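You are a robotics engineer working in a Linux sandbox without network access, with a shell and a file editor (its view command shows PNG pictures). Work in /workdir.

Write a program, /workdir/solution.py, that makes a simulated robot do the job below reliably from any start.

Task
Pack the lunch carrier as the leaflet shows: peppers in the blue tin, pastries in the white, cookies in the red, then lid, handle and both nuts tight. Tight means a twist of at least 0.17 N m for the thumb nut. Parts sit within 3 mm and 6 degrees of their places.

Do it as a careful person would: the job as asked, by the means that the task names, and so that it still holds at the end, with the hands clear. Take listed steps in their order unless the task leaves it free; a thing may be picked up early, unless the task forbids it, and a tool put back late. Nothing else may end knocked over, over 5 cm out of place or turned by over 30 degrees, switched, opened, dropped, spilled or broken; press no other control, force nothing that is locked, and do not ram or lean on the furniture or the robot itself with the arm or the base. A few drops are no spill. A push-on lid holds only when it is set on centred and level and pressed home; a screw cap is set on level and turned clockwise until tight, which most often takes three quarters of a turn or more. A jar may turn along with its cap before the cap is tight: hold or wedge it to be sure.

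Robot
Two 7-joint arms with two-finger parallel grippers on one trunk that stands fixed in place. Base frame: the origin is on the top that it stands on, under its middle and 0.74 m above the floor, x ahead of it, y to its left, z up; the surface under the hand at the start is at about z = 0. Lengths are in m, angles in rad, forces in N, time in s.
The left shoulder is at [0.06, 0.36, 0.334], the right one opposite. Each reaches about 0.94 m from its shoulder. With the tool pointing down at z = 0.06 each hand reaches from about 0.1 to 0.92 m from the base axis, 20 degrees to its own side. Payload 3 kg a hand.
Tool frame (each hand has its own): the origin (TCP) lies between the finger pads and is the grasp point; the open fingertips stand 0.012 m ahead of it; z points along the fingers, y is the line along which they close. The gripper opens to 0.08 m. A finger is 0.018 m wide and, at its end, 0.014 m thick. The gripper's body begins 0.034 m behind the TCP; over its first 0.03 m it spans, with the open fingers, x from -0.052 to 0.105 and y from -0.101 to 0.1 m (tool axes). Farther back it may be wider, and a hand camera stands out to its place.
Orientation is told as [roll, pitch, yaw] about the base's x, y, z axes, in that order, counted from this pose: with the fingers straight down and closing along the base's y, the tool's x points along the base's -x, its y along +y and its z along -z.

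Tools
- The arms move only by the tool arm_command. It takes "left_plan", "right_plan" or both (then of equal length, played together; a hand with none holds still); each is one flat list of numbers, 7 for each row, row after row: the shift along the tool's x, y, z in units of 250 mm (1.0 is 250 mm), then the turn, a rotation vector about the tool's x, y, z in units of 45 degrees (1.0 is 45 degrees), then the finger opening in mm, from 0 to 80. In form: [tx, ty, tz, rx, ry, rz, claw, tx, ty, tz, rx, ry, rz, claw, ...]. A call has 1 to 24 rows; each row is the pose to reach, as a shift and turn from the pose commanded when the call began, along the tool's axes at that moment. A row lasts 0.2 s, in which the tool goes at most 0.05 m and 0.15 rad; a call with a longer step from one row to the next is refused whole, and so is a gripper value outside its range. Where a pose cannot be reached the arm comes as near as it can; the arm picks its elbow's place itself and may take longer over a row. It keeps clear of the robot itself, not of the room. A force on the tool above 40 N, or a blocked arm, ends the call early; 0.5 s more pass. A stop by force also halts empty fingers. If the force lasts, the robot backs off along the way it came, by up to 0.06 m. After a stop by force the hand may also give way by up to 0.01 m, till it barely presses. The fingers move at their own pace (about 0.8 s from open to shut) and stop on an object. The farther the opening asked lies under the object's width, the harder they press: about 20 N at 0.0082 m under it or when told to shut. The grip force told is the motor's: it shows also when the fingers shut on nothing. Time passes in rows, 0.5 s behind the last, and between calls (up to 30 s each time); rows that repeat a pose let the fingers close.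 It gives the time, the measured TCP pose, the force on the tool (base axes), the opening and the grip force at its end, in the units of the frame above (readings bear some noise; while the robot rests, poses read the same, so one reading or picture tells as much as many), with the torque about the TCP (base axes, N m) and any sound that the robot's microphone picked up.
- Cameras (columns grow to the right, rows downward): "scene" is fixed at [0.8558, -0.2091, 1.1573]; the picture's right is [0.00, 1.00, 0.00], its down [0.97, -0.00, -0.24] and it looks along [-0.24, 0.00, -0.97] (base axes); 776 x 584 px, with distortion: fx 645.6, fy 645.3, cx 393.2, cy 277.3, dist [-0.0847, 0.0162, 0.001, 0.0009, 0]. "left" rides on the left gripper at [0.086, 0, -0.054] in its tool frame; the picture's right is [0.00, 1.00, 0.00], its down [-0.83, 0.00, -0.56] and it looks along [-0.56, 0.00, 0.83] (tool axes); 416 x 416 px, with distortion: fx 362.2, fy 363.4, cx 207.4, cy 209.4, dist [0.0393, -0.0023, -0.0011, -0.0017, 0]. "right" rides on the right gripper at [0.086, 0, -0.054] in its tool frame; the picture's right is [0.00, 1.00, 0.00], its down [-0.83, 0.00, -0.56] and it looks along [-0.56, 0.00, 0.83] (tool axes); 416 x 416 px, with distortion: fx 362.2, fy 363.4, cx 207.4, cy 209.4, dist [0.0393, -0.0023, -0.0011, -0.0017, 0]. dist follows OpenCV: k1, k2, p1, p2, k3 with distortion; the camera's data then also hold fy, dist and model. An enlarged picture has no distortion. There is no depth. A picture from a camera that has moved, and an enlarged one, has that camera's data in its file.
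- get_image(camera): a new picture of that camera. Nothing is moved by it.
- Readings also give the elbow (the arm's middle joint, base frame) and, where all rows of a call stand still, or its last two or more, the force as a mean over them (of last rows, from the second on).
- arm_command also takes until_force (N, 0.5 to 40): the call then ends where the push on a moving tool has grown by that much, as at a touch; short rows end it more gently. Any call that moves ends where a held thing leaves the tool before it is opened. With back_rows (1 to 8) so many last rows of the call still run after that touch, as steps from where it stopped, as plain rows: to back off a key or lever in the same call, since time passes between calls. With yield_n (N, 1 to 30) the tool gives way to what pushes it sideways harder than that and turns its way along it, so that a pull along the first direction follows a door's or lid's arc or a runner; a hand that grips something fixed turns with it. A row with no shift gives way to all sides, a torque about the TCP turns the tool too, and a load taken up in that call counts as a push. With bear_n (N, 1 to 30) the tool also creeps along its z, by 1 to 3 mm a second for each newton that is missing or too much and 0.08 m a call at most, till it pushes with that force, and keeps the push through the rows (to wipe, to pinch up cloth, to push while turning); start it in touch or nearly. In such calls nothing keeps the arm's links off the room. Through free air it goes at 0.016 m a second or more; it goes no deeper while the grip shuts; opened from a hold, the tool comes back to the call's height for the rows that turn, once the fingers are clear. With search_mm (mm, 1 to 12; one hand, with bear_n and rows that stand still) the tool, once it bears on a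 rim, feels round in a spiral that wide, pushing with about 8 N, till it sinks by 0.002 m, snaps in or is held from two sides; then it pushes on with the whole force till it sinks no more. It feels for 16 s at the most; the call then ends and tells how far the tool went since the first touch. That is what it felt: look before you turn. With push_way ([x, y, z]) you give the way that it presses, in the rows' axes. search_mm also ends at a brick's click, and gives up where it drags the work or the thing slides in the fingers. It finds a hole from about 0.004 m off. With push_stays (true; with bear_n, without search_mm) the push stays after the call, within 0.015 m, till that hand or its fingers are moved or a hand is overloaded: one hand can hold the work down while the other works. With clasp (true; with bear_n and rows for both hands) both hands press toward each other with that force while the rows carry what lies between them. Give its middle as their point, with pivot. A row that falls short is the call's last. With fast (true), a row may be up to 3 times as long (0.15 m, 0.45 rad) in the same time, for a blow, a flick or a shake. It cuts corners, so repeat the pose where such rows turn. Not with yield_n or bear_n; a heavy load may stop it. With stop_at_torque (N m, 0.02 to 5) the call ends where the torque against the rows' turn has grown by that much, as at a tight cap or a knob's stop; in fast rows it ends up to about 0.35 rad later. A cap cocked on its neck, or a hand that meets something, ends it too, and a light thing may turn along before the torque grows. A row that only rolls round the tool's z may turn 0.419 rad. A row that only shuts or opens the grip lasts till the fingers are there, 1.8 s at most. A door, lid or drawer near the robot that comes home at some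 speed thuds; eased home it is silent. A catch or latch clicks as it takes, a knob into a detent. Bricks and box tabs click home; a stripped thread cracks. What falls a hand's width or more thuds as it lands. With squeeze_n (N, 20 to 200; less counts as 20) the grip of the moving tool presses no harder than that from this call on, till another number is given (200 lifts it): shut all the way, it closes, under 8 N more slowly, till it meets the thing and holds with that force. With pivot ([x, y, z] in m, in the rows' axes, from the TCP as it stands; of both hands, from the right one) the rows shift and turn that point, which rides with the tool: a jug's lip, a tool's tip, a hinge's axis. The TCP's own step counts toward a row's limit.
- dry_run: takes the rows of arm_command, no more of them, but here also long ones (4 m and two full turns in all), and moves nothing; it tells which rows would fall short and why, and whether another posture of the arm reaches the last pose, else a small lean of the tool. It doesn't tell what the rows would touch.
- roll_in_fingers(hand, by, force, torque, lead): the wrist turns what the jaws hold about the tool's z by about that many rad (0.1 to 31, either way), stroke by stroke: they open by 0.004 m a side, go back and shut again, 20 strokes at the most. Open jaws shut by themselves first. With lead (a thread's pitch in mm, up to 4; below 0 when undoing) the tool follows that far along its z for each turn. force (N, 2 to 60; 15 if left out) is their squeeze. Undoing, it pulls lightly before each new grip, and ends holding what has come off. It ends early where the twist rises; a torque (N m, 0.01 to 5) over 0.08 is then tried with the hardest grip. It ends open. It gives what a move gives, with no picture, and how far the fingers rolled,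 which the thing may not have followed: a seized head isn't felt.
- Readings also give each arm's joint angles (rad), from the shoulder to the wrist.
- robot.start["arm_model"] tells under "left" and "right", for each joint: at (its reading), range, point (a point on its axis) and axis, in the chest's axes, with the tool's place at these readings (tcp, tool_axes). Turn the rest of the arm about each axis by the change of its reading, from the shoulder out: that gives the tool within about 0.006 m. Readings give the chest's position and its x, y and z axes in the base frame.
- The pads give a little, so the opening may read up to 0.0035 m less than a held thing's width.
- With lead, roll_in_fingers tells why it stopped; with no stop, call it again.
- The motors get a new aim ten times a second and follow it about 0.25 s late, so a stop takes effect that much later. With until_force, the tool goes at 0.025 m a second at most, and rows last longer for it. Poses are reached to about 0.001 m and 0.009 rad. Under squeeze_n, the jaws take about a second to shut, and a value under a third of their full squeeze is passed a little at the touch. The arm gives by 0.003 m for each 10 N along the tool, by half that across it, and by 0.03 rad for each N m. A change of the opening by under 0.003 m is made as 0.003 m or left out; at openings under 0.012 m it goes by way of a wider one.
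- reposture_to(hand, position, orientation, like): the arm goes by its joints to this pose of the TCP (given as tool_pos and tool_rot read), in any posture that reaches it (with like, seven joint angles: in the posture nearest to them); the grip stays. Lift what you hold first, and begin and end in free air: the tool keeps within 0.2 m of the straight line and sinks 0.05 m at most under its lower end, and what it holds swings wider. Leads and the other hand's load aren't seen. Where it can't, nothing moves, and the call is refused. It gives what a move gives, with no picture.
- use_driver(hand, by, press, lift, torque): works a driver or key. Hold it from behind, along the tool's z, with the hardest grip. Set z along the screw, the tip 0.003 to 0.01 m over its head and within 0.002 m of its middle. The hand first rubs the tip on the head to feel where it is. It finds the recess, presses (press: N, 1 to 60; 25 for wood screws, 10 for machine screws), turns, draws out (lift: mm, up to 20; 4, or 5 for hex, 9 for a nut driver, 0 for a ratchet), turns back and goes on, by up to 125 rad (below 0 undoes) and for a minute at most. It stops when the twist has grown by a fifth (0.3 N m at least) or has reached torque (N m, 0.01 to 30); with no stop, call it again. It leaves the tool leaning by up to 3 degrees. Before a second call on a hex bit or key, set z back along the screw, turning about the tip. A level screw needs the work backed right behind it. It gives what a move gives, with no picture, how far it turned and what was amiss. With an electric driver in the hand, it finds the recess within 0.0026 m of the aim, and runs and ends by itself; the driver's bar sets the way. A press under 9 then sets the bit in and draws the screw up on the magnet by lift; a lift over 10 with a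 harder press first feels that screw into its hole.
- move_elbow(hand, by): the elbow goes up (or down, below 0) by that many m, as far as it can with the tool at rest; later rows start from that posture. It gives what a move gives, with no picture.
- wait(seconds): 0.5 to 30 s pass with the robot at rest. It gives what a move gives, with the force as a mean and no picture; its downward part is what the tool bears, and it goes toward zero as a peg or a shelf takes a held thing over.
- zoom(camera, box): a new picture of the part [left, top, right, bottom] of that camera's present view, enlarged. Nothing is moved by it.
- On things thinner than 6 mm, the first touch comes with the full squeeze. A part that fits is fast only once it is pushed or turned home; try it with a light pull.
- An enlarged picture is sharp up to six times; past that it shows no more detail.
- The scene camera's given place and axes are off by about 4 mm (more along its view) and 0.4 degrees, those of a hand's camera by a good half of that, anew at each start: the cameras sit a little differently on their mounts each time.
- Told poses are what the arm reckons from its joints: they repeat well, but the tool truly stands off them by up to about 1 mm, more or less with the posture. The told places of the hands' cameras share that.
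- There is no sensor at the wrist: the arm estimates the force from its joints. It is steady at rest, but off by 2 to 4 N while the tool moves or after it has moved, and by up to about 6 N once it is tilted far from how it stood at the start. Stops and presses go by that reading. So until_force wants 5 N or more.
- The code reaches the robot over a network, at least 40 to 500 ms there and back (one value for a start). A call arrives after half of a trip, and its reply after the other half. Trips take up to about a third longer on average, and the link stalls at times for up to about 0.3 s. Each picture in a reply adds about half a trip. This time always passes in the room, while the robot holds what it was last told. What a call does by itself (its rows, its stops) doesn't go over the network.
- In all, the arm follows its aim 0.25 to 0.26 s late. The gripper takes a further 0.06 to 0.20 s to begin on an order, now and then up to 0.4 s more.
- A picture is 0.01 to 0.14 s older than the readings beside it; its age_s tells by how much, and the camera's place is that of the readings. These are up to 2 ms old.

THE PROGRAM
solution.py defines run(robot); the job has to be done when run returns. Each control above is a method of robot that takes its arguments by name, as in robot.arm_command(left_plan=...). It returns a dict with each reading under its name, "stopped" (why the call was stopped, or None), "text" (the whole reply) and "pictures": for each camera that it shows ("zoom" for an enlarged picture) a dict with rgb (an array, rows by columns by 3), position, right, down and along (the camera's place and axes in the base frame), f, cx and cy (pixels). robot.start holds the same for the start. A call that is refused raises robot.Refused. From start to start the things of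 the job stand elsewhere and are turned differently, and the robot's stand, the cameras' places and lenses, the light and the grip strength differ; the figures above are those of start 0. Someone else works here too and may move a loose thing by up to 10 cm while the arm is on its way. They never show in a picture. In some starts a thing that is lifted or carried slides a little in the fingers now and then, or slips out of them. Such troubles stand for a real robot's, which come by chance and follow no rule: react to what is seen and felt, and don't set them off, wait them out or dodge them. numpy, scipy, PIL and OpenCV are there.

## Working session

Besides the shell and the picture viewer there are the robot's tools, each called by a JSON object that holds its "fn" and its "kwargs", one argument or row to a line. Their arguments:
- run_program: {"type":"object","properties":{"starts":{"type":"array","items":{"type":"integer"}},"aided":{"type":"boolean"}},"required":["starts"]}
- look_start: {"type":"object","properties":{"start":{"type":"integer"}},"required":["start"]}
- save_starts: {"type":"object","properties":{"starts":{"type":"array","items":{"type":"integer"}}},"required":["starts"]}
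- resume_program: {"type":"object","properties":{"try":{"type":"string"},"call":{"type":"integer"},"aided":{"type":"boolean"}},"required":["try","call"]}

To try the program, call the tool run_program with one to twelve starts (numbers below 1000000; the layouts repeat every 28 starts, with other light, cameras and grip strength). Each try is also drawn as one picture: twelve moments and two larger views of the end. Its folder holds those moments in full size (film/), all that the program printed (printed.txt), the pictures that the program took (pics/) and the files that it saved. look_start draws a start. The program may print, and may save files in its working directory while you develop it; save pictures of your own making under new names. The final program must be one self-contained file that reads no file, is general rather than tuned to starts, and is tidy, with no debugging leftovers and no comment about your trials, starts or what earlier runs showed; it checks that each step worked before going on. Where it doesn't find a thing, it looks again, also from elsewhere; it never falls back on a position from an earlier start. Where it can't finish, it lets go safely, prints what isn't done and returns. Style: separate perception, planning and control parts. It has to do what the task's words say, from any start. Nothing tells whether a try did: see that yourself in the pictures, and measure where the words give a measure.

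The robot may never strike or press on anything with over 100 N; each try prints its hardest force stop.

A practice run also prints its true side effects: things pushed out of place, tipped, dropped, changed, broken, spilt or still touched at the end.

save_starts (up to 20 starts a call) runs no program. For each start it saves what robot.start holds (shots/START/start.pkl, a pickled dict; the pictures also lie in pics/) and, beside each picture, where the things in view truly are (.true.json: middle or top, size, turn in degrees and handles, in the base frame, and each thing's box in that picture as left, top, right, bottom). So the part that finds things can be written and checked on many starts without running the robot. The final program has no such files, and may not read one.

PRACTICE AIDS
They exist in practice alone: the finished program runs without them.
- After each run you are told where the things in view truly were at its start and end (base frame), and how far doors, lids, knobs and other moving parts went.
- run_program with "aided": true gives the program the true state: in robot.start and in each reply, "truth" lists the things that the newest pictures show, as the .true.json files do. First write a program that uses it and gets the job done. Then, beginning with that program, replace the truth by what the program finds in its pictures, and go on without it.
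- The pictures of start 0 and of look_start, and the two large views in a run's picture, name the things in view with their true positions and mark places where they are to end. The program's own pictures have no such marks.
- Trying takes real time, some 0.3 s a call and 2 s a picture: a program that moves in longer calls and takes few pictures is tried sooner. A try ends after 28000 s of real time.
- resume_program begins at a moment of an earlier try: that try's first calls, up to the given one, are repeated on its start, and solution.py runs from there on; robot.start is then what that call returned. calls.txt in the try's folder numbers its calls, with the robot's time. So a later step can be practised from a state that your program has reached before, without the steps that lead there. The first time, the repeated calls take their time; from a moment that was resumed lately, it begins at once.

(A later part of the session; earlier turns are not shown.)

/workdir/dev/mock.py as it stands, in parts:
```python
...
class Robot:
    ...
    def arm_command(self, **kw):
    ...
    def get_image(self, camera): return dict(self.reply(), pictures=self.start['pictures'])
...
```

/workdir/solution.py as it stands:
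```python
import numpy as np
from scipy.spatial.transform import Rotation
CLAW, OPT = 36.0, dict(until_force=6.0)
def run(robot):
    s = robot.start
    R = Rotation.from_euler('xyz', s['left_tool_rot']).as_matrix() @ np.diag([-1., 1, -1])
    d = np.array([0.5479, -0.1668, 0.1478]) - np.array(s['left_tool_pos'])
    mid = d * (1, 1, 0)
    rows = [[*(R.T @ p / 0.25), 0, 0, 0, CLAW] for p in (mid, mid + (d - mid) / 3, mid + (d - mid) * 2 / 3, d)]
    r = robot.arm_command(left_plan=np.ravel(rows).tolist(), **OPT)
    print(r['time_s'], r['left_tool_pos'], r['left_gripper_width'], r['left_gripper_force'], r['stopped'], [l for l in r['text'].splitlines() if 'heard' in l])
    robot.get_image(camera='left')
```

```bash
cd /workdir; cat src/f_job.py
```

```text
# ======================================================================================================
# The job
# ======================================================================================================

ATTEMPTS = 7
SKEWS = np.array([0, 0, 2.5, -2.5, 0]) * DEG  # a part's yaw in the fingers is what the cameras measure worst
ALLOWED_SHIFT, ALLOWED_TURN = 3 * MM, 6 * DEG
MOST_STROKES = 8
LAST_LEG = 30 * DEG  # of a tightening stroke, so that the nut's width is felt at three different turns of its flats


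class Packer(Crew):
    """The steps of the leaflet."""

    def __init__(self, robot):
        super().__init__(robot)
        self.troubles = (Mishap, robot.Refused, ValueError, IndexError)  # the last two: a plan or fit with no solution

    def fetch(self, place):
        """Take up a part for a place, standing it up first if it has fallen over. Returns the arm that holds it."""
        inspected = set()
        for _ in range(8):
            spare = [body for body in self.table.loose if body.kind == place.kind]
            if not spare:
                raise Mishap(f'no {place.kind} is to be seen')
            lodged = [body for body in spare if self.table.lodges(body)]
            body = min(lodged or spare, key=lambda body: body.pose.tilt + np.linalg.norm(body.centre - self.table.frame.centre))
            if (lodged or body.pose.tilt > 3 * DEG or body.quality < CERTAIN) and body not in inspected:
                self.inspect(body)
                inspected.add(body)
            grips = righting_grips(body) if body.fallen else usual_grips(body.kind)
            way = self.choose(body, grips, place.poses(self.table), drop=0.0 if body.fallen else place.drop)
            if not way:
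                self.rearrange(body, place)
            elif self.pick(body, way):
                return way.arm
        raise Mishap(f'no {place.kind} could be taken up')

    def rearrange(self, body, place):
        """Stand a part on a free spot from which it can reach its place; if the hand can't, move it there as it lies."""
        targets, others = place.poses(self.table), self.table.bodies(but=body)

        def useful(spot):
            moved = body.at(Pose(spot, targets[0].R))
            elsewhere = np.linalg.norm((spot - body.centre)[:2]) > 40 * MM
            return elsewhere and transfers(self.arms, moved, usual_grips(body.kind), targets, others, drop=place.drop)

        spots = free_poses(self.table, body, useful)
        upright = [Pose((*pose.p[:2], MAT_TOP * MM), turn(Z, pose.yaw)) for pose in spots]
        way = self.choose(body, righting_grips(body) if body.fallen else cramped_grips(body), upright)
        if not way and body.fallen:
            way = self.choose(body, cramped_grips(body), handiest(self.arms, body, spots, others))
        if not way:
            raise Mishap(f'there is no room for the hand at the {body.kind}')
        if self.pick(body, way):
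            self.set_down(way.arm, way.target)

    def target(self, arm, place):
        return place.nearest(self.table, arm.transfer.target)

    def over(self, arm, place, height, skew=0.0):
        """The tool pose that holds the load over its place, with its base at a height."""
        target = self.target(arm, place)
        return arm.bringing(target.raised(height - target.p[2]).spun(skew))

    def side_views(self, arm, place):
        """Two pictures of a place from the other hand."""
        return self.watch(arm.other, place.poses(self.table)[0].p + Z * 0.01, 0.11, 2)

    def dip(self, arm, place, lowest):
        """Measure the food in the fingers against its tin, and take it toward its place, with its base down to a height.

        Returns whether a touch ended the move.
        """
        tin = self.table.top
        extent = np.linalg.norm(arm.tool.p - tin.centre) / 2 + 55 * MM
        self.gauge(arm, [*self.watch(arm.other, (tin.centre + arm.tool.p) / 2, extent, 1), arm.look()], tin)
        goal = release_pose(arm, self.target(arm, place), self.table.carrier)
        goal = goal.raised(max(0, lowest - (goal @ arm.load.pose).p[2]))
        return arm.feel(goal.raised(arm.aim.p[2] - goal.p[2]), goal)

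    def fill(self, place):
        """Put a piece of food into the topmost tin. It is measured over the rods, and again just over the tin's rim."""
        arm, tin = self.fetch(place), self.table.top
        rim, floor = tin.pose.p[2] + TIN_HEIGHT[tin.kind] * MM, place.height(self.table)
        self.travel({arm: self.over(arm, place, HOVER), arm.other: self.posts(arm.other)[0]})
        if self.dip(arm, place, rim + 3 * MM) or self.dip(arm, place, floor):
            if arm.carried.pose.p[2] > floor + FOOD_DROP / 2:
                raise Mishap(f'the {place.kind} met something on its way into the {tin.kind}')
            arm.rise(4 * MM)
        arm.leave(arm.transfer.grip.slack)
        self.confirm(place, self.look_in(arm, place.poses(self.table)[0].p, tin))

    def line_up(self, arm, place):
        """Hold the load over its place, and measure how it stands to the part that it must meet."""
        self.travel({arm: self.over(arm, place, HOVER), arm.other: self.posts(arm.other)[0]})
        if place.kind == 'nut':
            views = [arm.look(), *self.watch(arm.other, arm.carried.pose.p - Z * 20 * MM, 50 * MM, 2)]
        else:
            views = self.watch(arm.other, self.table.frame.pose.p + Z * 0.155, 0.105, 2)
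        self.gauge(arm, views, place.base(self.table))

    def lower(self, arm, place, skew):
        """Take the load straight down to its place. Returns whether it went all the way."""
        seat = place.height(self.table)
        inside = max(place.entry(self.table) - 10 * MM, seat + 2 * MM)
        blocked = arm.feel(self.over(arm, place, HOVER - 4 * MM, skew), self.over(arm, place, inside, skew),
                           force=PUSH if place.kind == 'nut' else TOUCH)
        if blocked or self.check_load(arm) > 4 * DEG:
            return False
        arm.feel(arm.aim.raised(seat - 4 * MM - arm.carried.pose.p[2]), force=PUSH)
        return arm.carried.pose.p[2] < seat + 3.5 * MM

    def stack(self, place):
        """Slip a tin, the handle or a nut over the rods, or set the lid on its tin."""
        arm = self.fetch(place)
        for skew in SKEWS:
            self.line_up(arm, place)
            if self.lower(arm, place, skew):
                arm.leave(arm.transfer.grip.wide)
                return self.confirm(place, self.side_views(arm, place))
            arm.clear_off()
        raise Mishap(f'the {place.kind} does not go on')

    def reach_nut(self, nut, place):
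        """Bring open fingers down round a nut on its rod. Returns the arm, and its pose in the middle of a stroke."""
        seats = place.poses(self.table)
        way = self.choose(nut, usual_grips('nut'), seats, swings=(-STROKE / 2, STROKE / 2))
        if not way:
            raise Mishap('there is no room for the hand at a nut')
        arm = way.arm
        arm.claw = way.grip.wide
        self.travel({arm: way.release.raised(40 * MM), arm.other: self.posts(arm.other)[0]})
        views = [arm.look(), *self.watch(arm.other, nut.centre, 50 * MM, 1)]
        fit_well([nut], views, [belief((2.5, 2.5, 3), 0.01)], 4 * MM, self.table.carrier)
        if nut.quality < PRESENT:
            raise Mishap('a nut is not where it was seen')
        middle = way.release.shifted((nut.pose.p - views[0].slip - way.target.p) * (1, 1, 0))
        if arm.feel(middle.raised(25 * MM), middle):
            raise Mishap('the fingers met something on their way down to a nut')
        return arm, middle

    def tighten(self, arm, nut, middle):
        """Turn a nut that is near the handle until the fingers slip on it and it bears the twist that is asked for."""
        for _ in range(MOST_STROKES):
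            self.centre_on(arm, nut, middle)
            if arm.stroke(middle, (STROKE - LAST_LEG, LAST_LEG)) and arm.twist(middle) > TIGHT:
                return
        raise Mishap('a nut does not get tight')

    def screw(self, side, tight):
        """Run a nut down its thread until it nearly touches the handle, and tighten it if asked to."""
        place = Place('nut', (side * ROD_X, 0, SEATS['nut']), (0, np.pi))
        nut = min((body for body in self.table.carrier if body.kind == 'nut'), key=lambda body: place.error(self.table, body))
        arm, middle = self.reach_nut(nut, place)
        lead = STROKE / (2 * np.pi) * PITCH * MM
        for number in range(int(np.ceil((nut.pose.p[2] - (SEATS['nut'] + 0.8) * MM) / lead))):
            if number % 4 == 1:
                self.centre_on(arm, nut, middle)
            arm.stroke(middle)
            nut.pose = nut.pose.raised(-lead)
        if tight:
            self.tighten(arm, nut, middle)
        arm.leave(OFF_NUT)
        nut.pose = self.check(place, self.side_views(arm, place), known=nut).pose

    def check(self, place, views, known=None):
        """Check in some pictures that a part sits in its place, and return it. It may be known as packed already."""
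        base = place.base(self.table)
        support = base.at(base.pose) if place.on_tin else self.table.whole(base, but=known)
        scenery = [body for body in self.table.carrier if body is not base and place.on_tin]
        part, seen = fit_placed(Body(place.kind, place.poses(self.table)[0]), support, views, scenery)
        self.track(base, seen, views, [part, *scenery])
        shift, angle = place.error(self.table, part)
        present = shows(part, views, [seen, *scenery]) and turned_right(part, views, [seen, *scenery])
        if not present or shift > ALLOWED_SHIFT or angle > ALLOWED_TURN:
            raise Mishap(f'the {place.kind} does not sit in its place')
        loose_fit = place.kind in FOODS
        return part.at(part.pose.levelled(place.height(self.table)) if loose_fit else place.nearest(self.table, part.pose))

    def confirm(self, place, views):
        """Note a part as packed, if the pictures show it in its place."""
        self.table.carrier.append(self.check(place, views))

    def take_stock(self):
        """Free the hands after a mishap, and find everything anew."""
        self.free_hands()
        self.survey()

    def sits(self, place, views):
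        try:
            self.confirm(place, views)
        except Mishap:
            return False
        return True

    def seek(self, places):
        """Returns whether a part has come to rest in one of the places.

        If not, and a part is unaccounted for, look for it on the carrier, along the way it was carried, and round about.
        """
        kind, middle = places[0].kind, places[0].poses(self.table)[0].p + Z * 0.02
        views = self.look_round(middle, 0.3)
        if any(self.sits(place, views) for place in places):
            return True
        for spot in (middle, *self.trail, *self.table.frame.pose(circle(90, 0, count=4))):
            if self.table.lacks(kind):
                found = self.table.locate_part(views if spot is middle else self.look_round(spot, 0.3), kind, spot)
                self.table.loose += filter(None, [found])
        return False

    def pack(self, places, again):
        """Fill the first free one of some places, unless an earlier attempt turns out to have filled one."""
        places = [place for place in places if not place.taken(self.table)]
        if not (again and self.seek(places)):
            (self.fill if places[0].kind in FOODS else self.stack)(places[0])

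    def steps(self):
        """The whole job as named steps. Each is told whether it is being tried again.

        The handle rocks on the lid's knob, so both nuts are run down before either is tightened.
        """
        steps = [(f'packing a {place.kind}', partial(self.pack, places)) for places in leaflet_order() for place in places]
        return steps + [('running the second nut down', lambda again: self.screw(1, tight=False)),
                        ('tightening the first nut', lambda again: self.screw(-1, tight=True)),
                        ('tightening the second nut', lambda again: self.screw(1, tight=True))]

    def persist(self, name, step):
        """Do a step, trying again after mishaps. Returns whether it worked."""
        self.tried = []
        for attempt in range(ATTEMPTS):
            try:
                if attempt or not self.table.carrier:
                    self.take_stock()
                step(attempt > 0)
                return True
            except self.troubles as trouble:
                print(f'While {name}: {trouble}.')
        return False

    def retire(self):
        """Let go of everything and take both hands away from the table."""
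        try:
            self.free_hands()
            self.travel({arm: arm.parking for arm in self.arms})
        except self.troubles as trouble:
            print(f'While taking the hands away: {trouble}.')


def run(robot):
    packer = Packer(robot)
    steps = packer.steps()
    while steps and packer.persist(*steps[0]):
        steps.pop(0)
    packer.retire()
    print('Not done: ' + ', '.join(name for name, _ in steps) + '.' if steps else 'The carrier is packed.')
```

```bash
cd /workdir; cat src/d_plan.py
```

```text
# ======================================================================================================
# Planning: routes and viewpoints
# ======================================================================================================

ROW_SHIFT, ROW_TURN, ROW_ROLL = 0.045, 0.135, 0.4  # the most that a row may do
HEADROOM = 15 * MM
SECOND_CHOICE = 8.0  # the charge, comparable to seconds, for using the arm that is less well placed
HIDDEN = 12.0  # that for a viewpoint with something in its line of sight


def attitude(heading, lean=0.0):
    """Tool axes for a hand whose camera faces along the heading; a positive lean swings the camera up."""
    return turn(Z, heading) @ turn(Y, lean) @ DOWN


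def heading_of(tool):
    return Pose(R=tool.R @ DOWN).yaw


def eye_pose(target, distance, heading, slant):
    """The tool pose from which the camera looks at the target, by `slant` off the vertical."""
    axes = attitude(heading, CAMERA_TILT - slant)
    return Pose(target - distance * axes @ CAMERA.R[:, 2] - axes @ CAMERA_AT, axes)


def duration(start, goal):
    """About how many seconds an arm takes from one posture to another."""
    return 0.2 * max(np.linalg.norm(goal.tool.p - start.tool.p) / ROW_SHIFT, abs(goal.joints[6] - start.joints[6]) / ROW_TURN)


def straight(start, *goals, pace=1.0):
    """Rows along straight lines through the goals."""
    route = []
    for goal in goals:
        distance, angle = start.gap(goal)
        count = int(max(distance / ROW_SHIFT, angle / ROW_TURN) / pace) + 1
        route += [start.toward(goal, (k + 1) / count) for k in range(count)]
        start = goal
    return route


def sweep(start, goal, swing, count):
    """Poses from the start to the goal, with the heading swung by the given angle on the way."""
    unswung = goal.turned(turn(Z, -swing))
    return [start.toward(unswung, share).turned(turn(Z, swing * share)) for share in np.linspace(0, 1, count + 1)]


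def transit(arm, goal, terrain):
    """Rows that take an arm from its last aim to the goal: over the terrain and no higher, and within easy reach."""
    start, swing = arm.aim, arm.swing(goal)
    distance, angle = start.gap(goal.turned(turn(Z, -swing)))
    poses = sweep(start, goal, swing, int(max(distance / 0.02, (angle + abs(swing)) / 0.12)) + 1)
    poses[1:-1] = [arm.posture(pose).eased for pose in poses[1:-1]]
    needed = np.array([pose.p[2] + max(0, HEADROOM - terrain.gap(arm.hull(pose))) for pose in poses])
    needed = np.maximum(needed, np.maximum(np.r_[needed[1:], 0], np.r_[0, needed[:-1]]) - 5 * MM)
    apart = np.abs(np.arange(len(poses))[:, None] - np.arange(len(poses)))
    needed = (needed - apart * 0.025).max(1)
    heights = np.minimum(np.maximum.accumulate(needed), np.maximum.accumulate(needed[::-1])[::-1])
    raised = [Pose((*pose.p[:2], height), pose.R) for pose, height in zip(poses, heights)]
    raised[1:-1] = [arm.posture(pose).eased for pose in raised[1:-1]]
    route, fine = [start], straight(start, *raised, goal, pace=0.2)
    for pose, following in zip(fine, fine[1:]):
        distance, angle = route[-1].gap(following)
        if distance > ROW_SHIFT or angle > ROW_TURN:
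            route.append(pose)
    return route[1:] + [goal]


def viewpoints(arms, bodies, target, distance, slant, headings, offsets=(0,)):
    """Poses that look at a target from some offsets of one of the headings (in degrees), and the arm to take them.

    The easiest series is chosen, and begins at its nearer end. The first arm is preferred.
    """
    terrain, options = Terrain(bodies, 15 * MM), []
    for arm, heading in itertools.product(arms, headings):
        postures = [arm.posture(eye_pose(target, distance, (heading + offset) * DEG, slant * DEG)) for offset in offsets]
        cost = SECOND_CHOICE * arms.index(arm)
        for posture in postures:
            sight = np.linspace(target, posture.tool(CAMERA_AT), 20)[6:]
            cost += posture.strain + terrain.cost(arm.hull(posture.tool)) + HIDDEN * (terrain.gap(sight) < -20 * MM)
        for series in (postures, postures[::-1]):
            way = sum(map(duration, [arm.posture(arm.tool)] + series, series))
            options.append((cost + way, arm, [posture.tool for posture in series]))
    return min(options, key=lambda option: option[0])[1:]


# ======================================================================================================
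# Planning: the places on the carrier, and grips
# ======================================================================================================

SEATS = {'blue tin': 4.3, 'white tin': 54.2, 'red tin': 92.2, 'lid': 122.0, 'handle': 148.0, 'nut': 151.8}
THREAD_START, PITCH = 158.0, 1.0
QUADRANTS = [(22.7, 22.7), (-22.7, -22.7), (-22.7, 22.7), (22.7, -22.7)]
FILLINGS = {  # each tin's food, and the places in it
    'blue tin': ('pepper', QUADRANTS),
    'white tin': ('pastry', [(27.7, 0), (-27.7, 0)]),
    'red tin': ('cookie', QUADRANTS),
}
HEADINGS = np.arange(0, 360, 15) * DEG
FOOD_YAWS = np.array([0, -10, 10, -20, 20, -30, 30]) * DEG
FOOD_DROP = 24 * MM  # the most that food may fall into its place, where the fingers can't follow it down
NUT_YAWS = np.array([0, 180, -25, 25, 155, 205]) * DEG
STROKE = 110 * DEG  # how far the fingers can turn a nut beside the handle


@dataclass(eq=False)
class Place:
    """Where a part belongs, in millimetres over the frame or over the topmost tin, and its possible yaws there."""
    kind: str
    spot: tuple
    yaws: tuple
    on_tin: bool = False

    @property
    def drop(self):
        return FOOD_DROP if self.kind in FOODS else 0.0

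    def base(self, table):
        return table.top if self.on_tin else table.frame

    def poses(self, table):
        return [self.base(table).pose @ Pose(np.array(self.spot) * MM, turn(Z, yaw)) for yaw in self.yaws]

    def height(self, table):
        return self.poses(table)[0].p[2]

    def entry(self, table):
        """The height of the part's base at which it meets the rods, or the lid its tin."""
        if self.kind == 'lid':
            return self.height(table) + TIN_FOOT * MM
        return (ROD_TOP - TIN_HEIGHT.get(self.kind, LUG_BOTTOM) + LUG_BOTTOM) * MM

    def taken(self, table):
        return any(body.kind == self.kind and self.error(table, body)[0] < 15 * MM for body in table.carrier)

    def nearest(self, table, pose):
        return min(self.poses(table), key=lambda target: target.gap(pose)[1])

    def error(self, table, body):
        """How far a body is from this place, and by what angle."""
        target = self.nearest(table, body.pose)
        angle = body.pose.tilt if body.shape.round else target.gap(body.pose)[1]
        return np.linalg.norm(target(body.shape.centre) - body.centre), angle


def leaflet_order():
    """All places, in the order in which the leaflet fills them, and grouped by the kind of part.

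    A food's x points to the middle of its tin. A nut's place is where it stops on its rod before it is turned.
    """
    both_ways, groups = (0, np.pi), []
    for tin, (food, spots) in FILLINGS.items():
        groups.append([Place(tin, (0, 0, SEATS[tin]), both_ways)])
        groups.append([Place(food, (x, y, TIN_FLOOR), bearing((-x, -y)) + FOOD_YAWS, on_tin=True) for x, y in spots])
    groups.append([Place('lid', (0, 0, SEATS['lid'] - SEATS['red tin']), HEADINGS, on_tin=True)])
    groups.append([Place('handle', (0, 0, SEATS['handle']), both_ways)])
    return groups + [[Place('nut', (side * ROD_X, 0, THREAD_START), NUT_YAWS) for side in SIDES]]


@dataclass
class Hold:
    """How a part is held, in millimetres and degrees."""
    width: float
    claw: float  # the opening to ask for; food is soft or brittle, and is barely squeezed
    height: float  # of the TCP over the part's base
    inset: float = 0.0  # of the TCP toward the tin's middle, so that the fingertips clear its wall
    lean: float = 0.0  # of the hand toward the tin's middle, so that it clears the rods


HOLDS = {
    'pepper': Hold(39, 35, 33, 6.2, 13), 'pastry': Hold(50, 43.5, 21, 7, 6), 'cookie': Hold(40, 36, 16.5, 6, 6),
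    'nut': Hold(24.6, 0, 15.5), 'lid': Hold(25.4, 0, 28.5), 'handle': Hold(15.5, 0, 36.2),
    **{name: Hold(8, 0, height - 5) for name, height in TIN_HEIGHT.items()},
}


@dataclass
class Grip:
    """The tool's pose in a part's frame, the part's width there, and how much less this grip is liked."""
    pose: Pose
    width: float
    cost: float = 0.0
    play: float = 13 * MM

    @property
    def wide(self):
        """The opening on the way to the part."""
        return min(self.width + self.play, 80 * MM)

    @property
    def slack(self):
        """The opening that just lets go of the part."""
        return self.width + 2.7 * MM


def usual_grips(kind):
    """The grips by which a part is put into the carrier; for round parts, those at one heading."""
    hold = HOLDS[kind]
    point, width = Z * hold.height * MM, hold.width * MM
    if kind in TIN_HEIGHT:
        wall = (TIN_INSIDE + TIN_OUTSIDE) / 2 * MM * Y
        return [Grip(Pose(point + side * wall + Z * abs(lean) / 16 * MM, attitude(heading, lean * DEG)), width, abs(lean) / 3)
                for lean in (0, -16, 16, -30, 30) for side in SIDES for heading in (0, np.pi)]
    if kind == 'handle':
        return [Grip(Pose(point, turn(X, roll * DEG) @ attitude(heading)), width, abs(roll) / 8)
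                for roll in (0, -12, 12, -24, 24) for heading in (0, np.pi)]
    if kind in FOODS:
        point, lean = point + X * hold.inset * MM, hold.lean * DEG
        return [Grip(Pose(point, attitude(heading, sign * lean)), width, flipped + cramped, play * MM)
                for heading, sign, flipped in ((0, 1, 0), (np.pi, -1, 2)) for play, cramped in ((13, 0), (4, 9))]
    return [Grip(Pose(point, DOWN), width)]


def righting_grips(body, offsets=((0, 0), (3, 3), (6, 7))):
    """Grips that close along the level axis about which a fallen part must turn to stand.

    The offsets move the grip toward the part's top and away from the table.
    """
    height, width = (24, 72) if body.kind == 'handle' else (HOLDS[body.kind].height * 0.73, HOLDS[body.kind].width)
    up = body.pose.R.T @ Z
    away = turn(Z, np.sign(up[1]) * np.pi / 2 if body.kind == 'handle' else bearing(up))
    leans = np.arange(0, body.pose.tilt + 2 * DEG, 4 * DEG)
    return [Grip(Pose(away @ (raised, 0, height + along) * MM, away @ turn(Y, lean) @ turn(Z, flip) @ DOWN),
                 width * MM, raised / 4)
            for lean, flip, (along, raised) in itertools.product(leans, (0, np.pi), offsets)]


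def cramped_grips(body):
    """Slanted, shallow and narrow variants of the plain grips, good enough to move a part out of a tight corner."""
    if body.fallen:
        plain = sorted(righting_grips(body, [(2, 3.5)]), key=lambda grip: (body.pose.R @ grip.pose.R)[2, 2])[:2]
    elif body.kind in TIN_HEIGHT:
        plain = [Grip(Pose(R=turn(Z, angle * DEG)) @ grip.pose, grip.width, abs(angle) / 30)
                 for grip in usual_grips(body.kind)[:4] for angle in (0, -45, 45)]
    else:
        hold = HOLDS[body.kind]
        plain = [Grip(Pose(Z * hold.height * MM, attitude(heading)), hold.width * MM)
                 for heading in (0, np.pi)[:1 if body.shape.round else 2]]
    variants = itertools.product(plain, (0, -16, 16, -32, 32), (0, -4, 4), (0, 3, 5.8), (13, 5))
    return [Grip(grip.pose @ Pose(np.array([aside, 0, -back]) * MM, turn(Y, lean * DEG)), grip.width,
                 grip.cost + abs(lean) / 16 + abs(aside) / 4 + back + (13 - play) / 4, play * MM)
            for grip, lean, aside, back, play in variants]


class Room:
    """Judges how much room the hand has among some bodies when it comes straight down."""
    MARGINS, COSTS, CLEARANCE = (7 * MM, 4 * MM, 2 * MM), (0.0, 1.5, 5.0), 1.2 * MM

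    def __init__(self, bodies):
        self.terrains = [Terrain(bodies, margin) for margin in self.MARGINS]
        self.rough = Terrain(bodies, 12 * MM)

    def cost(self, points):
        """Nothing for ample room, more for less, and infinity where the points don't fit."""
        fits = (cost for cost, terrain in zip(self.COSTS, self.terrains) if terrain.gap(points) > self.CLEARANCE)
        return next(fits, np.inf)

    def effort(self, arm, posture, swings=()):
        """The charge for the arm's links and joints as it comes down to a posture, and swings the hand there."""
        passed = [posture.tool.raised(0.09), *(posture.tool.spun(swing) for swing in swings)]
        return self.rough.cost(posture.skin) + max(posture.strain, *(arm.posture(tool).strain for tool in passed))

    def rise(self, points):
        """How far the points must rise to fit."""
        return max(0.0, self.CLEARANCE - self.terrains[-1].gap(points))


@dataclass
class Transfer:
    """One way to move a part: with which arm and grip, from where, and to where."""
    arm: object
    grip: Grip
    origin: Pose
    target: Pose

    @property
    def pick(self):
        return self.origin @ self.grip.pose

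    @property
    def release(self):
        return self.target @ self.grip.pose


def transfers(arms, body, grips, targets, others, tried=(), drop=0.0, swings=()):
    """The ways to bring a body to a target, or to at most `drop` over it, that leave room for the hand. Best first.

    At the target, the hand must be able to turn by the swings, and should not hide the part from the other hand's camera.
    Ways like those that have been tried are liked less.
    """
    room, own = Room(others), Room([body])
    origins = [body.pose.spun(angle) for angle in HEADINGS] if body.shape.round and not body.fallen else [body.pose]

    def worn(arm, tool):
        return 4.0 * sum(way.arm is arm and all(np.less(tool.gap(pose), (15 * MM, 25 * DEG)))
                         for way in tried for pose in (way.pick, way.release))

    def picks(arm, grip):
        now = arm.posture(arm.tool)
        for origin in origins:
            tool = origin @ grip.pose
            hand = tool(hand_skin(grip.wide))
            cost = SECOND_CHOICE * arms.index(arm) + grip.cost + room.cost(hand) + own.cost(hand)
            if cost < np.inf:
                posture = arm.posture(tool)
                yield cost + worn(arm, tool) + room.effort(arm, posture) + duration(now, posture), origin, posture

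    def releases(arm, grip):
        for number, target in enumerate(targets):
            tool = target @ grip.pose
            hand = tool(hand_skin(grip.slack if drop else grip.wide))
            rise = room.rise(hand)
            if rise <= drop:
                posture = arm.posture(tool.raised(rise))
                cost = room.cost(hand + Z * (rise + 1e-4)) + rise / (4 * MM) + (0.4 * number if drop else 0)
                hiding = max(0.0, arm.sign * (target.p - tool.p)[1] - 20 * MM) / (4 * MM)
                yield cost + hiding + worn(arm, tool) + room.effort(arm, posture, swings), target, posture

    def possible(options):
        return [option for option in options if option[0] < np.inf]

    starts = [(arm, grip, possible(picks(arm, grip))) for arm in arms for grip in grips]
    starts = sorted((start for start in starts if start[2]), key=lambda start: min(option[0] for option in start[2]))
    whole = ((arm, grip, firsts, possible(releases(arm, grip))) for arm, grip, firsts in starts)
    ways = [(first + second + duration(start, end), Transfer(arm, grip, origin, target))
            for arm, grip, firsts, seconds in itertools.islice((entry for entry in whole if entry[3]), 24)
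            for (first, origin, start), (second, target, end) in itertools.product(firsts, seconds)]
    return [way for _, way in sorted(ways, key=lambda entry: entry[0])]


def handiest(arms, body, poses, others):
    """Of some poses in which a fallen part might be laid down, those from which it can best be stood up."""
    room = Room(others)
    grips = [grip for grip in righting_grips(body)
             if (poses[0] @ grip.pose)(hand_skin(grip.wide))[:, 2].min() > (MAT_TOP + 2) * MM]
    grips = sorted(grips, key=lambda grip: grip.pose.R[2, 2])[:10]

    def cost(arm, pose, grip):
        tool = pose @ grip.pose
        hand = grip.cost + room.cost(tool(hand_skin(grip.wide)))
        return hand + room.effort(arm, arm.posture(tool)) if hand < np.inf else hand

    costs = np.array([min(cost(arm, pose, grip) for arm in arms for grip in grips) for pose in poses])
    return [pose for pose, cost in zip(poses, costs) if cost < costs.min() + 3]


def release_pose(arm, target, carrier):
    """The tool pose at which to let go of food: as deep as the opened fingers fit, if need be a little off the wall."""
    terrain, options = Terrain(carrier, 1.5 * MM), []
    for inward in (0, 0.6 * MM, 1.2 * MM):
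        tool = arm.bringing(target @ Pose(X * inward))
        rise = max(0, -terrain.gap(tool(hand_skin(arm.transfer.grip.slack)))) + Room.CLEARANCE
        options.append((rise + 12 * inward, tool.raised(rise)))
    return min(options, key=lambda option: option[0])[1]


def free_poses(table, body, useful=None):
    """Poses in which a part may be put down on a mat, upright or fallen as it is now, with nothing near it.

    The spots are preferred that pass a test of being useful, are roomy, far from tall things, and near the part.
    """
    radius = body.shape.radius + 5 * MM
    spots = np.vstack([mat.pose(corners(*(np.linspace(-reach, reach, 7) for reach in
                                          (mat.shape.solids[0].points.max(0)[:2] - radius) / MM), (MAT_TOP,)))
                       for mat in table.mats])
    skins = np.vstack([other.skin[::5] for other in table.bodies(but=body) if other not in table.mats])
    room, off_tall, off_body = (np.linalg.norm(spots[:, None, :2] - points[:, :2], axis=2).min(1)
                                for points in (skins, skins[skins[:, 2] > 0.1], body.centre[None]))
    merit = np.minimum(room, radius + 60 * MM) + 0.3 * np.minimum(off_tall, 0.18) - 0.12 * np.abs(off_body - 0.1)
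    spots = [spots[k] for k in np.argsort(-merit) if room[k] > radius + 15 * MM]
    spots = useful and list(itertools.islice(filter(useful, spots), 6)) or spots[:6]
    return [at_rest(body.at(Pose(spot, turn(Z, yaw) @ body.pose.R)), table.mats).pose
            for spot in spots for yaw in HEADINGS[::2]]


def return_pose(arm, table):
    """Where to put an arm's load down again: where it came from, unless a free spot is much easier for the hand."""
    room, part = Room(table.bodies()), arm.load.at(arm.transfer.origin)

    def cost(target):
        tool = arm.bringing(target)
        hand = room.cost(tool(hand_skin(arm.transfer.grip.wide)) + Z * 2 * MM)
        return hand + room.effort(arm, arm.posture(tool)) + (0 if target is part.pose else SECOND_CHOICE)

    return min(([] if table.lodges(part) else [part.pose]) + free_poses(table, part), key=cost)
```

```bash
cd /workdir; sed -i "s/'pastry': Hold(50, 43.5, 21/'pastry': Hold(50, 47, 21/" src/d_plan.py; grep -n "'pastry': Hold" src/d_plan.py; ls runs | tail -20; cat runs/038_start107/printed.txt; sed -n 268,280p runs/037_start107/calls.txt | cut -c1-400
```

```text
172:    'pepper': Hold(39, 35, 33, 6.2, 13), 'pastry': Hold(50, 47, 21, 7, 6), 'cookie': Hold(40, 36, 16.5, 6, 6),
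036_start70
036_start71
036_start76
036_start81
036_start85
036_start86
036_start93
037_start100
037_start102
037_start103
037_start105
037_start106
037_start107
037_start108
037_start112
037_start87
037_start90
037_start95
037_start98
038_start107
528.0 [0.5476, -0.1673, 0.1473] 0.0354 2.4 stopped in row 4 (left hand): the held thing left the tool; the commanded pose is now the measured one ['heard: crash']
268 518.8 s arm_command
269 521.0 s arm_command
270 522.2 s arm_command
271 522.5 s get_image
272 524.7 s arm_command
273 524.9 s zoom
274 525.2 s get_image
275 529.2 s arm_command
276 530.2 s arm_command
277 530.4 s zoom
278 530.7 s get_image
279 533.0 s arm_command
280 533.1 s get_image
```

```bash
cd /workdir; cat dev/wrap.py; grep -n "crash" runs/*/log.txt | cut -c1-200 | head -20
```

```text
# ---------------------------------------------------------------- development wrapper
import base64, pickle, time, sys, traceback
np.set_printoptions(precision=2, suppress=True, linewidth=200)
CALLS, CLOCK, SHOT, LAST = [0], [0.0], [0], []
def fmt(b): return f"{b.kind} p={np.round(b.pose.p*1000,2)} yaw={b.pose.yaw/DEG:.1f} tilt={b.pose.tilt/DEG:.1f} q={b.quality:.2f}"
LOG, TRUTH, JOINTS = open('log.txt', 'w'), open('truth.txt', 'w'), open('joints.txt', 'w')
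def log(*a): print(f'[{CALLS[0]:4d} {CLOCK[0]:6.1f}]', *a, file=LOG, flush=True)
def say(*a): log(*a); print(f'[{CALLS[0]} {CLOCK[0]:.0f}]', *a)
def draw(view, bodies, scenery=(), k=2):
    im = cv2.resize(np.ascontiguousarray(view.rgb[:, :, ::-1]), None, fx=k, fy=k, interpolation=cv2.INTER_CUBIC)
    for b in bodies:
        P, N = contours(view, b, blinds_of([o for o in (*bodies, *scenery) if o is not b]))
        for u in (view.project(P) if len(P) else ()):
            cv2.circle(im, tuple(np.round(((u + 0.5) * k - 0.5) * 16).astype(int)), 14, (0, 255, 0), -1, cv2.LINE_AA, 4)
    return im
class Spy:
    def __init__(self, robot, start): self._r, self.start, self.Refused = robot, start, robot.Refused
    def __getattr__(self, name):
        def call(**kw):
            r = getattr(self._r, name)(**kw)
            CALLS[0] += 1; CLOCK[0] = r.get('time_s', CLOCK[0])
            if name in ('get_image', 'zoom') and r.get('truth'):
                print(CALLS[0], kw.get('camera'), repr([(t['name'], t.get('centre'), t.get('yaw'), t.get('tilt'), t.get('foot_top_z'), {k: v for k, v in t.items() if k not in ('name', 'centre', 'yaw', 'tilt', 'foot_top_z', 'size', 'box')}) for t in r['truth']]), file=TRUTH, flush=True)
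            if 'left_joint angles' in r: print(CALLS[0], r['left_joint angles'], r['right_joint angles'], file=JOINTS, flush=True)
            if name == 'dry_run':
                if 'fall short' in r['text']: log('   dry', list(kw), r['text'][:160].replace('\n', ' '))
            elif name == 'move_elbow': log('    elbow', kw['hand'], np.array(r[kw['hand'] + '_joint angles']), r['stopped'] or '', [l for l in r['text'].splitlines() if 'leant' in l] or '')
            elif name not in ('get_image', 'zoom'):
                sides = LAST[:] = [s for s in ('left', 'right') if f'{s}_plan' in kw or kw.get('hand') == s] or LAST
                extra = [l for l in r['text'].splitlines() if not l.startswith(('left_', 'right_', 'chest', 'time')) and 'joints allow' not in l]
                log('   ', name[:3], {k: len(v) // 7 if 'plan' in k else v for k, v in kw.items()},
                    *[f"{s[0]} {np.array(r[s + '_tool_pos']) * 1000} h{r[s + '_tool_rot'][2] / DEG:.1f} F{np.array(r[s + '_ft_force'])} Tz{r[s + '_ft_torque'][2]} w{r[s + '_gripper_width'] * 1000:.1f}/{r[s + '_gripper_force']}" for s in sides],
                    (r['stopped'] or '')[-110:], ' '.join(extra)[:200] if not r['stopped'] or len(extra) > 1 else '')
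            return r
        return call
def plain(b): return (b.kind, b.pose.p.tolist(), b.pose.R.tolist())
def unplain(t): return Body(t[0], Pose(t[1], t[2]), 0.8)
def plainview(v):
    return dict(png=cv2.imencode('.png', np.ascontiguousarray(v.rgb))[1], told=(v.told.p, v.told.R), mount=(v.mount.p, v.mount.R), focal=v.focal, middle=v.middle, lens=v.lens,
                blinds=[((FINGER + HAND).index(s), p.p, p.R, m) for s, p, m in v.blinds])
def shown(caller, before, bodies, views, scenery, extra='', **dump):
    SHOT[0] += 1
    log(f' fit{SHOT[0]:03d}', caller, '|', ' | '.join(f'{fmt(b)} d={(b.centre - a.centre) / MM} r={turn_vector(b.pose.R @ a.pose.R.T) / DEG}' for a, b in zip(before, bodies)),
        'slips', [np.round(v.slip / MM, 1).tolist() for v in views], extra)
    cv2.imwrite(f'fit{SHOT[0]:03d}_{caller}.jpg', np.hstack([cv2.resize(draw(v, bodies, scenery), (832, 832)) for v in views]), [cv2.IMWRITE_JPEG_QUALITY, 88])
    pickle.dump(dict(dump, bodies=[plain(b) for b in before], after=[plain(b) for b in bodies], views=[plainview(v) for v in views], scenery=[plain(b) for b in scenery]), open(f'fit{SHOT[0]:03d}_{caller}.pkl', 'wb'))
_fit_well, _refit = fit_well, refit
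def fit_well(bodies, views, beliefs, reach=4 * MM, scenery=(), calibrate=False):
    before, t = [b.at(b.pose) for b in bodies], time.process_time()
    _fit_well(bodies, views, beliefs, reach, scenery, calibrate)
    extra = f'paint {paint_match(bodies[0], views, scenery):.2f} cpu {time.process_time() - t:.1f}' + (f' mount {views[0].mount.p / MM} {turn_vector(views[0].mount.R) / DEG}' if calibrate else '')
    shown(sys._getframe(1).f_code.co_name, before, bodies, views, scenery, extra, beliefs=beliefs, reach=reach)
def refit(body, views, mats, scenery=(), reach=6 * MM, least_paint=0.0):
    out = _refit(body, views, mats, scenery, reach, least_paint)
    if sys._getframe(1).f_code.co_name == 'pick': shown('pick', [body], [out], views, scenery, mats=mats and [plain(b) for b in mats])
    return out
def traced(cls, name, describe=lambda *a: ''):
    inner = getattr(cls, name)
    def outer(self, *a, **k):
        log(name, *[x.kind if hasattr(x, 'kind') else x.side if hasattr(x, 'side') else '' for x in a])
        t = time.process_time()
        try: out = inner(self, *a, **k)
        except Mishap as m:
            if not getattr(m, 'told', 0): log('MISHAP in', name, m); m.told = 1
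            raise
        except (ValueError, IndexError) as m:
            if not getattr(m, 'told', 0): log('MISHAP BUG', traceback.format_exc()); m.told = 1
            raise
        text = describe(self, out, *a)
        if text: log(name, '->', text, f'cpu {time.process_time() - t:.1f}')
        return out
    setattr(cls, name, outer)
def way_text(self, w, *a):
    if not w: return 'none'
    return f'{w.arm.side} pick {w.pick.p / MM} h{heading_of(w.pick) / DEG:.0f} lean {angle_between(w.pick.R[:, 2], -Z) / DEG:.0f} release {w.release.p / MM} h{heading_of(w.release) / DEG:.0f} lean {angle_between(w.release.R[:, 2], -Z) / DEG:.0f} gripcost {w.grip.cost}'
traced(Crew, 'choose', way_text)
traced(Crew, 'survey', lambda self, out: '\n' + '\n'.join(fmt(b) for b in self.table.bodies()))
traced(Crew, 'inspect', lambda self, out, body: fmt(body))
traced(Crew, 'pick', lambda self, out, *a: str(out))
traced(Crew, 'set_down')
traced(Packer, 'seek', lambda self, out, *a: str(out))
_locate_part = Table.locate_part
def locate_part(self, views, kind, spot, but=None):
    t, out = time.process_time(), _locate_part(self, views, kind, spot, but)
    shown('locate', [out] if out else [], [out] if out else [], views, self.bodies(but), f'{kind} at {spot / MM} lodges {out and self.lodges(out)} cpu {time.process_time() - t:.0f}', kind=kind, spot=spot)
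    return out
Table.locate_part = locate_part
traced(Crew, 'gauge', lambda self, out, arm, *a: f'load in tool {arm.load.pose.p / MM} nominal {arm.transfer.grip.pose.inverse().p / MM} rot {turn_vector(arm.load.pose.R @ arm.transfer.grip.pose.R) / DEG}')
traced(Packer, 'confirm', lambda self, out, place, *a: f'rel {place.base(self.table).pose.inverse()(self.table.carrier[-1].pose.p) / MM} want {place.spot} error {place.error(self.table, self.table.carrier[-1])[0] / MM:.1f} mm {place.error(self.table, self.table.carrier[-1])[1] / DEG:.1f} deg')
for _n in ('fetch', 'rearrange', 'fill', 'stack', 'tighten', 'screw', 'take_stock', 'retire'):
    if hasattr(Packer, _n): traced(Packer, _n)
_play = play
def play(routes, **options):
    plans = {arm: arm.plan(route[:ROWS_PER_CALL]) for arm, route in routes.items()}
    ends = {arm: ([p for p in route[:ROWS_PER_CALL] if isinstance(p, Pose)] or [None])[-1] for arm, route in routes.items()}
    stopped = _play(routes, **options)
    for arm, end in ends.items():
        if end and not stopped and not arm.is_at(end, 4 * MM, 2 * DEG):
            log('STALL', arm.side, 'want', end.p / MM, f'h{heading_of(end) / DEG:.0f}', 'gap', arm.tool.gap(end)[0] / MM, arm.tool.gap(end)[1] / DEG, arm.joints, arm.other.joints,
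                arm.robot.dry_run(**{f'{arm.side}_plan': np.ravel(arm.plan(straight(arm.aim, end)[:24])).tolist()})['text'][:400])
    return stopped
traced(Arm, 'twist', lambda self, out, *a: f'{out:.2f}')
def checkpoint(self):
    st = self.left.robot.start
    state = dict(calls=CALLS[0], shot=SHOT[0], table={k: [plain(b) for b in getattr(self.table, k)] for k in ('fixtures', 'loose', 'carrier')},
                 arms={a.side: (a.mount.p.tolist(), a.mount.R.tolist(), float(a.claw)) for a in self.arms},
                 start={'chest position': list(st['chest position']), 'arm_model': st['arm_model'],
                        'lens': {s: {k: st['pictures'][s][k] for k in ('f', 'cx', 'cy')} for s in ('left', 'right')}})
    open(f'state{INDEX[0]:02d}.txt', 'w').write(repr(dict(state, index=INDEX[0])))
_persist, _steps, INDEX = Packer.persist, Packer.steps, [0]
def persist(self, name, step):
    if not self.table.carrier:
        try: self.take_stock()
        except Mishap as m: log('first survey failed', m)
    INDEX[0] += 1
    if self.table.carrier and not any(a.load for a in self.arms): checkpoint(self)
    log('=====', INDEX[0], name)
    if INDEX[0] >= STOP_AT: raise SystemExit
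    done = _persist(self, name, step)
    log('done' if done else 'FAILED', name)
    return done
Packer.persist = persist
_run = run
def run(robot):
    start = dict(robot.start)
    if STATE:
        if 'left_joint angles' not in start: start = dict(robot.wait(seconds=0.5)); STATE['calls'] += 1
        CALLS[0], SHOT[0] = STATE['calls'], STATE['shot']
        start.update({k: v for k, v in STATE['start'].items() if k != 'lens'})
        start['pictures'] = {s: dict(v, rgb=np.zeros((416, 416, 3))) for s, v in STATE['start']['lens'].items()}
        def steps(self):
            for k, v in STATE['table'].items(): setattr(self.table, k, [unplain(t) for t in v])
            for a in self.arms:
                p, R, a.claw = STATE['arms'][a.side]; a.mount = Pose(p, R)
            INDEX[0] = STATE.get('index', len(self.table.carrier)) - 1
            return _steps(self)[INDEX[0]:]
        Packer.steps = steps
    try: _run(Spy(robot, start))
    except SystemExit: say('stopped as asked')
    except Exception: log(traceback.format_exc()); print(traceback.format_exc()[-300:])
    say('end')
runs/025_start22/log.txt:344:[ 238  450.6]     arm {'left_plan': 2} l [425.6 204.   26.3] h-45.1 F[-1.9  0.9 -1.5] Tz0.18 w37.4/0.0 ol passed its limit at 40 N (the readings are from after the stop); 
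runs/037_start107/log.txt:413:[ 275  529.2]     arm {'left_plan': 4, 'until_force': 6.0} l [ 547.6 -167.6  151.8] h-136.8 F[-1.3 -0.3  0.7] Tz0.1 w35.2/0.5 stopped in row 4 (left hand): the held thing
runs/037_start98/log.txt:733:[ 460 1019.0]     arm {'left_plan': 11} l [434.7  35.5 107.3] h-6.2 F[-1.2  0.3  0.2] Tz-0.18 w36.3/0.4 stopped in row 4 (left hand): the held thing left the tool; the com
```

```bash
cd /workdir; sed -n 395,420p runs/037_start107/log.txt | cut -c1-330; echo; sed -n 718,740p runs/037_start98/log.txt | cut -c1-330; sed -n 338,346p runs/025_start22/log.txt | cut -c1-420
```

```text
[ 261  504.7] fill cookie
[ 261  504.7] fetch cookie
[ 261  504.7] choose cookie  
[ 262  511.6]     arm {'right_plan': 10} r [ 398.7 -411.8  363.5] h59.9 F[-0.9  0.3 -1.5] Tz-0.16 w20.8/0.1  
[ 263  512.7]     elbow right [-0.09 -0.76 -0.24  2.72  0.3   1.08 -1.45]  
[ 265  512.7] choose -> left pick [486.89 -27.36  24.5 ] h-105 lean 6 release [ 548.66 -166.4   114.7 ] h-136 lean 6 gripcost 0 cpu 0.9
[ 265  512.7] pick cookie 
[ 266  515.8]     arm {'left_plan': 9} l [487.3 -27.4  69.3] h-105.0 F[ 0.4  0.8 -1.1] Tz0.12 w53.2/0.0  
[ 267  515.8]  fit064 pick | cookie p=[488.01 -21.04   8.  ] yaw=-105.0 tilt=0.0 q=0.91 d=[-0.43  0.52  0.  ] r=[-0.  0. -0.] slips [[0.0, 0.0, 0.2]] 
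[ 268  518.8]     arm {'left_plan': 3, 'until_force': 6.0} l [486.9 -26.7  24.8] h-104.9 F[-0.1  1.3 -0.5] Tz0.16 w53.2/0.1  
[ 269  521.0]     arm {'left_plan': 1, 'squeeze_n': 20} l [486.9 -26.6  24.8] h-104.9 F[-0.3  1.2 -0.6] Tz0.18 w37.8/10.7  
[ 270  522.2]     arm {'left_plan': 2} l [486.3 -26.2  49.3] h-104.9 F[ 0.4  0.7 -1.8] Tz-0.13 w37.8/11.3  
[ 271  522.2]  fit065 holds | cookie p=[488.07 -19.9   32.64] yaw=-105.0 tilt=2.7 q=0.69 d=[0.17 0.33 0.13] r=[ 2.64 -0.67 -0.  ] slips [[-0.3, 0.0, -0.0]] paint 1.00 cpu 0.1
[ 271  522.2] pick -> True cpu 0.5
[ 272  524.7]     arm {'left_plan': 6} l [ 548.  -166.3  195.6] h-135.9 F[-2.   0.7 -2.3] Tz0.07 w37.8/10.8  
[ 274  524.7] gauge left  red tin
[ 274  524.7]  fit066 gauge | cookie p=[ 553.12 -161.72  178.82] yaw=-136.0 tilt=0.7 q=0.75 d=[0.88 0.48 0.13] r=[ 0.26  0.06 -0.01] | red tin p=[ 529.29 -184.83   92.2 ] yaw=-1.7 tilt=0.0 q=0.76 d=[-0.54 -0.35  0.  ] r=[-0.   0.  -0.5] slips [[-0.8, 0.6, 0.2], [0.0, 0.1, -0.2]] paint 1.00 cpu 1.3
[ 274  524.7] gauge -> load in tool [ 5.79  0.3  17.18] nominal [ 4.24  0.   17.04] rot [0.25 2.95 0.13] cpu 1.4
[ 275  529.2]     arm {'left_plan': 4, 'until_force': 6.0} l [ 547.6 -167.6  151.8] h-136.8 F[-1.3 -0.3  0.7] Tz0.1 w35.2/0.5 stopped in row 4 (left hand): the held thing left the tool; the commanded pose is now the measured one heard: crash stopped in row 4 (left hand): the held thing left the tool; the commanded pose is now th
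[ 276  530.2]     arm {'left_plan': 1, 'until_force': 6.0} l [ 547.9 -166.8  147.8] h-136.8 F[-1.8  0.4  1.5] Tz-0.11 w35.5/0.0  
[ 278  530.2] gauge left  red tin
[ 278  530.2]  fit067 gauge | cookie p=[ 550.43 -164.77  129.8 ] yaw=-136.9 tilt=3.8 q=0.19 d=[-3.16 -2.78 -1.18] r=[ 2.43 -2.93 -0.01] | red tin p=[ 530.22 -184.94   92.2 ] yaw=-1.9 tilt=0.0 q=0.68 d=[ 0.93 -0.11 -0.  ] r=[-0.   -0.   -0.22] slips [[0.0, 0.3, 0.1], [0.8, -0.0, 0.2]] paint 0.08 cpu 1.0
[ 278  530.2] MISHAP in gauge the cookie is not held as was thought
[ 278  530.2] take_stock
[ 279  533.0]     arm {'left_plan': 2} l [ 547.3 -166.6  196.1] h-136.8 F[-1.   1.7  0.2] Tz0.16 w35.5/0.0  
[ 280  533.0]  fit068 holds | cookie p=[ 551.04 -163.76  180.32] yaw=-136.9 tilt=0.4 q=0.26 d=[-1.34 -1.53  1.06] r=[ 0.1   0.24 -0.01] slips [[-0.2, 0.9, -0.2]] paint 0.00 cpu 0.1

[ 451 1000.1] confirm -> rel [-21.6  -22.82   6.  ] want (-22.7, -22.7, 6.0) error 1.1 mm 0.0 deg cpu 2.5
[ 451 1000.1] done packing a cookie
[ 451 1000.1] ===== 12 packing a cookie
[ 451 1000.1] fill cookie
[ 451 1000.1] fetch cookie
[ 451 1000.1] choose cookie  
[ 453 1000.1] choose -> left pick [406.51 179.33  24.5 ] h-30 lean 6 release [ 480.44 -201.35  114.7 ] h33 lean 6 gripcost 0 cpu 0.7
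[ 453 1000.1] pick cookie 
[ 454 1009.5]     arm {'left_plan': 18} l [406.  179.2  69.3] h-29.9 F[-1.2 -0.7  2.1] Tz-0.1 w53.1/0.1  
[ 455 1009.5]  fit109 pick | cookie p=[401.83 182.86   8.  ] yaw=-30.0 tilt=0.0 q=0.90 d=[0.52 0.53 0.  ] r=[0. 0. 0.] slips [[-0.0, -0.0, 0.1]] 
[ 456 1013.1]     arm {'left_plan': 3, 'until_force': 6.0} l [407.  180.   24.5] h-30.0 F[-2.3  0.4  4.5] Tz0.03 w53.1/0.1  
[ 457 1015.1]     arm {'left_plan': 1, 'squeeze_n': 20} l [406.9 180.   24.6] h-30.1 F[-2.4  0.3  4.6] Tz0.03 w37.8/14.6  
[ 458 1016.4]     arm {'left_plan': 2} l [406.6 180.4  49.7] h-30.0 F[ 0.3  0.5 -1.2] Tz0.04 w37.8/14.9  
[ 459 1016.4]  fit110 holds | cookie p=[401.44 183.33  32.5 ] yaw=-29.9 tilt=2.1 q=0.86 d=[ 0.24 -0.17 -0.6 ] r=[ 1.04  1.84 -0.  ] slips [[0.0, 0.1, 0.1]] paint 1.00 cpu 0.1
[ 459 1016.4] pick -> True cpu 0.4
[ 460 1019.0]     arm {'left_plan': 11} l [434.7  35.5 107.3] h-6.2 F[-1.2  0.3  0.2] Tz-0.18 w36.3/0.4 stopped in row 4 (left hand): the held thing left the tool; the commanded pose is now the measured one heard: crash stopped in row 4 (left hand): the held thing left the tool; the commanded pose is now the measured one
[ 461 1019.0]  fit111 holds | cookie p=[429.1   35.94  91.55] yaw=-6.1 tilt=1.5 q=0.06 d=[ 0.1  -0.19  1.52] r=[-0.13  0.04 -0.  ] slips [[0.0, 0.7, -0.3]] paint 0.00 cpu 0.1
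[ 461 1019.0] MISHAP in fill the cookie is not in the fingers
[ 461 1019.0] take_stock
[ 462 1021.2]     arm {'left_plan': 2} l [434.5  36.  196.8] h-6.2 F[ 0.1  0.9 -0.5] Tz0.0 w36.3/0.0  
[ 463 1021.2]  fit112 holds | cookie p=[430.31  36.49 180.6 ] yaw=-6.1 tilt=9.0 q=0.17 d=[ 2.93 -0.2   0.95] r=[0.47 7.72 0.04] slips [[-0.7, -0.4, -0.2]] paint 0.00 cpu 0.1
[ 464 1023.7]     arm {'left_plan': 1} l [434.8  35.6 197. ] h-6.2 F[-0.8  1.2  0.1] Tz-0.01 w40.3/0.1  
[ 465 1024.8]     arm {'left_plan': 1} l [434.5  35.8 216.6] h-6.2 F[-0.7 -0.3 -1. ] Tz-0.01 w40.3/0.0  
[ 233  435.7] choose -> left pick [424.6  204.58  24.5 ] h-45 lean 6 release [ 396.04 -189.5   114.7 ] h-30 lean 6 gripcost 0 cpu 0.8
[ 233  435.7] pick cookie 
[ 234  444.8]     arm {'left_plan': 23} l [424.5 205.4  70.6] h-45.0 F[-0.7  0.2 -0.1] Tz0.27 w53.3/0.2  
[ 235  444.8]  fit050 pick | cookie p=[420.54 208.94   8.  ] yaw=-45.0 tilt=0.0 q=0.89 d=[ 0.19  0.12 -0.  ] r=[-0.  0. -0.] slips [[-0.0, 0.0, 0.3]] 
[ 236  448.0]     arm {'left_plan': 3, 'until_force': 6.0} l [424.9 204.5  25.2] h-45.2 F[ 0.5  0.2 -1. ] Tz0.31 w53.3/0.0  
[ 237  449.8]     arm {'left_plan': 1, 'squeeze_n': 20} l [425.  204.4  25.2] h-45.2 F[-0.4  1.  -0.1] Tz0.27 w37.4/15.5  
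[ 238  450.6]     arm {'left_plan': 2} l [425.6 204.   26.3] h-45.1 F[-1.9  0.9 -1.5] Tz0.18 w37.4/0.0 ol passed its limit at 40 N (the readings are from after the stop); the commanded pose is now the measured one heard: crash stops so far: 1, the hardest at 40 N stopped in row 1 (left hand): the force on the tool passed its limit at 40 N (the readings are from after the stop); the commanded pose is now the mea
[ 238  450.6] MISHAP in pick the hand is held down
[ 238  450.6] take_stock
```

```bash
cd /workdir; cat > dev/r1.py <<'EOF'
import numpy as np
from scipy.spatial.transform import Rotation
CLAW, OPT = 36.0, dict(until_force=6.0)
def show(r):
    print(r['time_s'], r['left_tool_pos'], r['left_gripper_width'], r['left_gripper_force'], (r['stopped'] or '')[:60], [l for l in r['text'].splitlines() if 'heard' in l])
def run(robot):
    s = robot.start
    R = Rotation.from_euler('xyz', s['left_tool_rot']).as_matrix() @ np.diag([-1., 1, -1])
    d = np.array([0.5479, -0.1668, 0.1478]) - np.array(s['left_tool_pos'])
    for k in range(12):
        r = robot.arm_command(left_plan=[*(R.T @ d / 12 / 0.25), 0, 0, 0, CLAW], **OPT)
        show(r)
        if r['stopped']: break
    robot.get_image(camera='left')
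EOF
cp dev/r1.py solution.py
```

```text
(no output)
```

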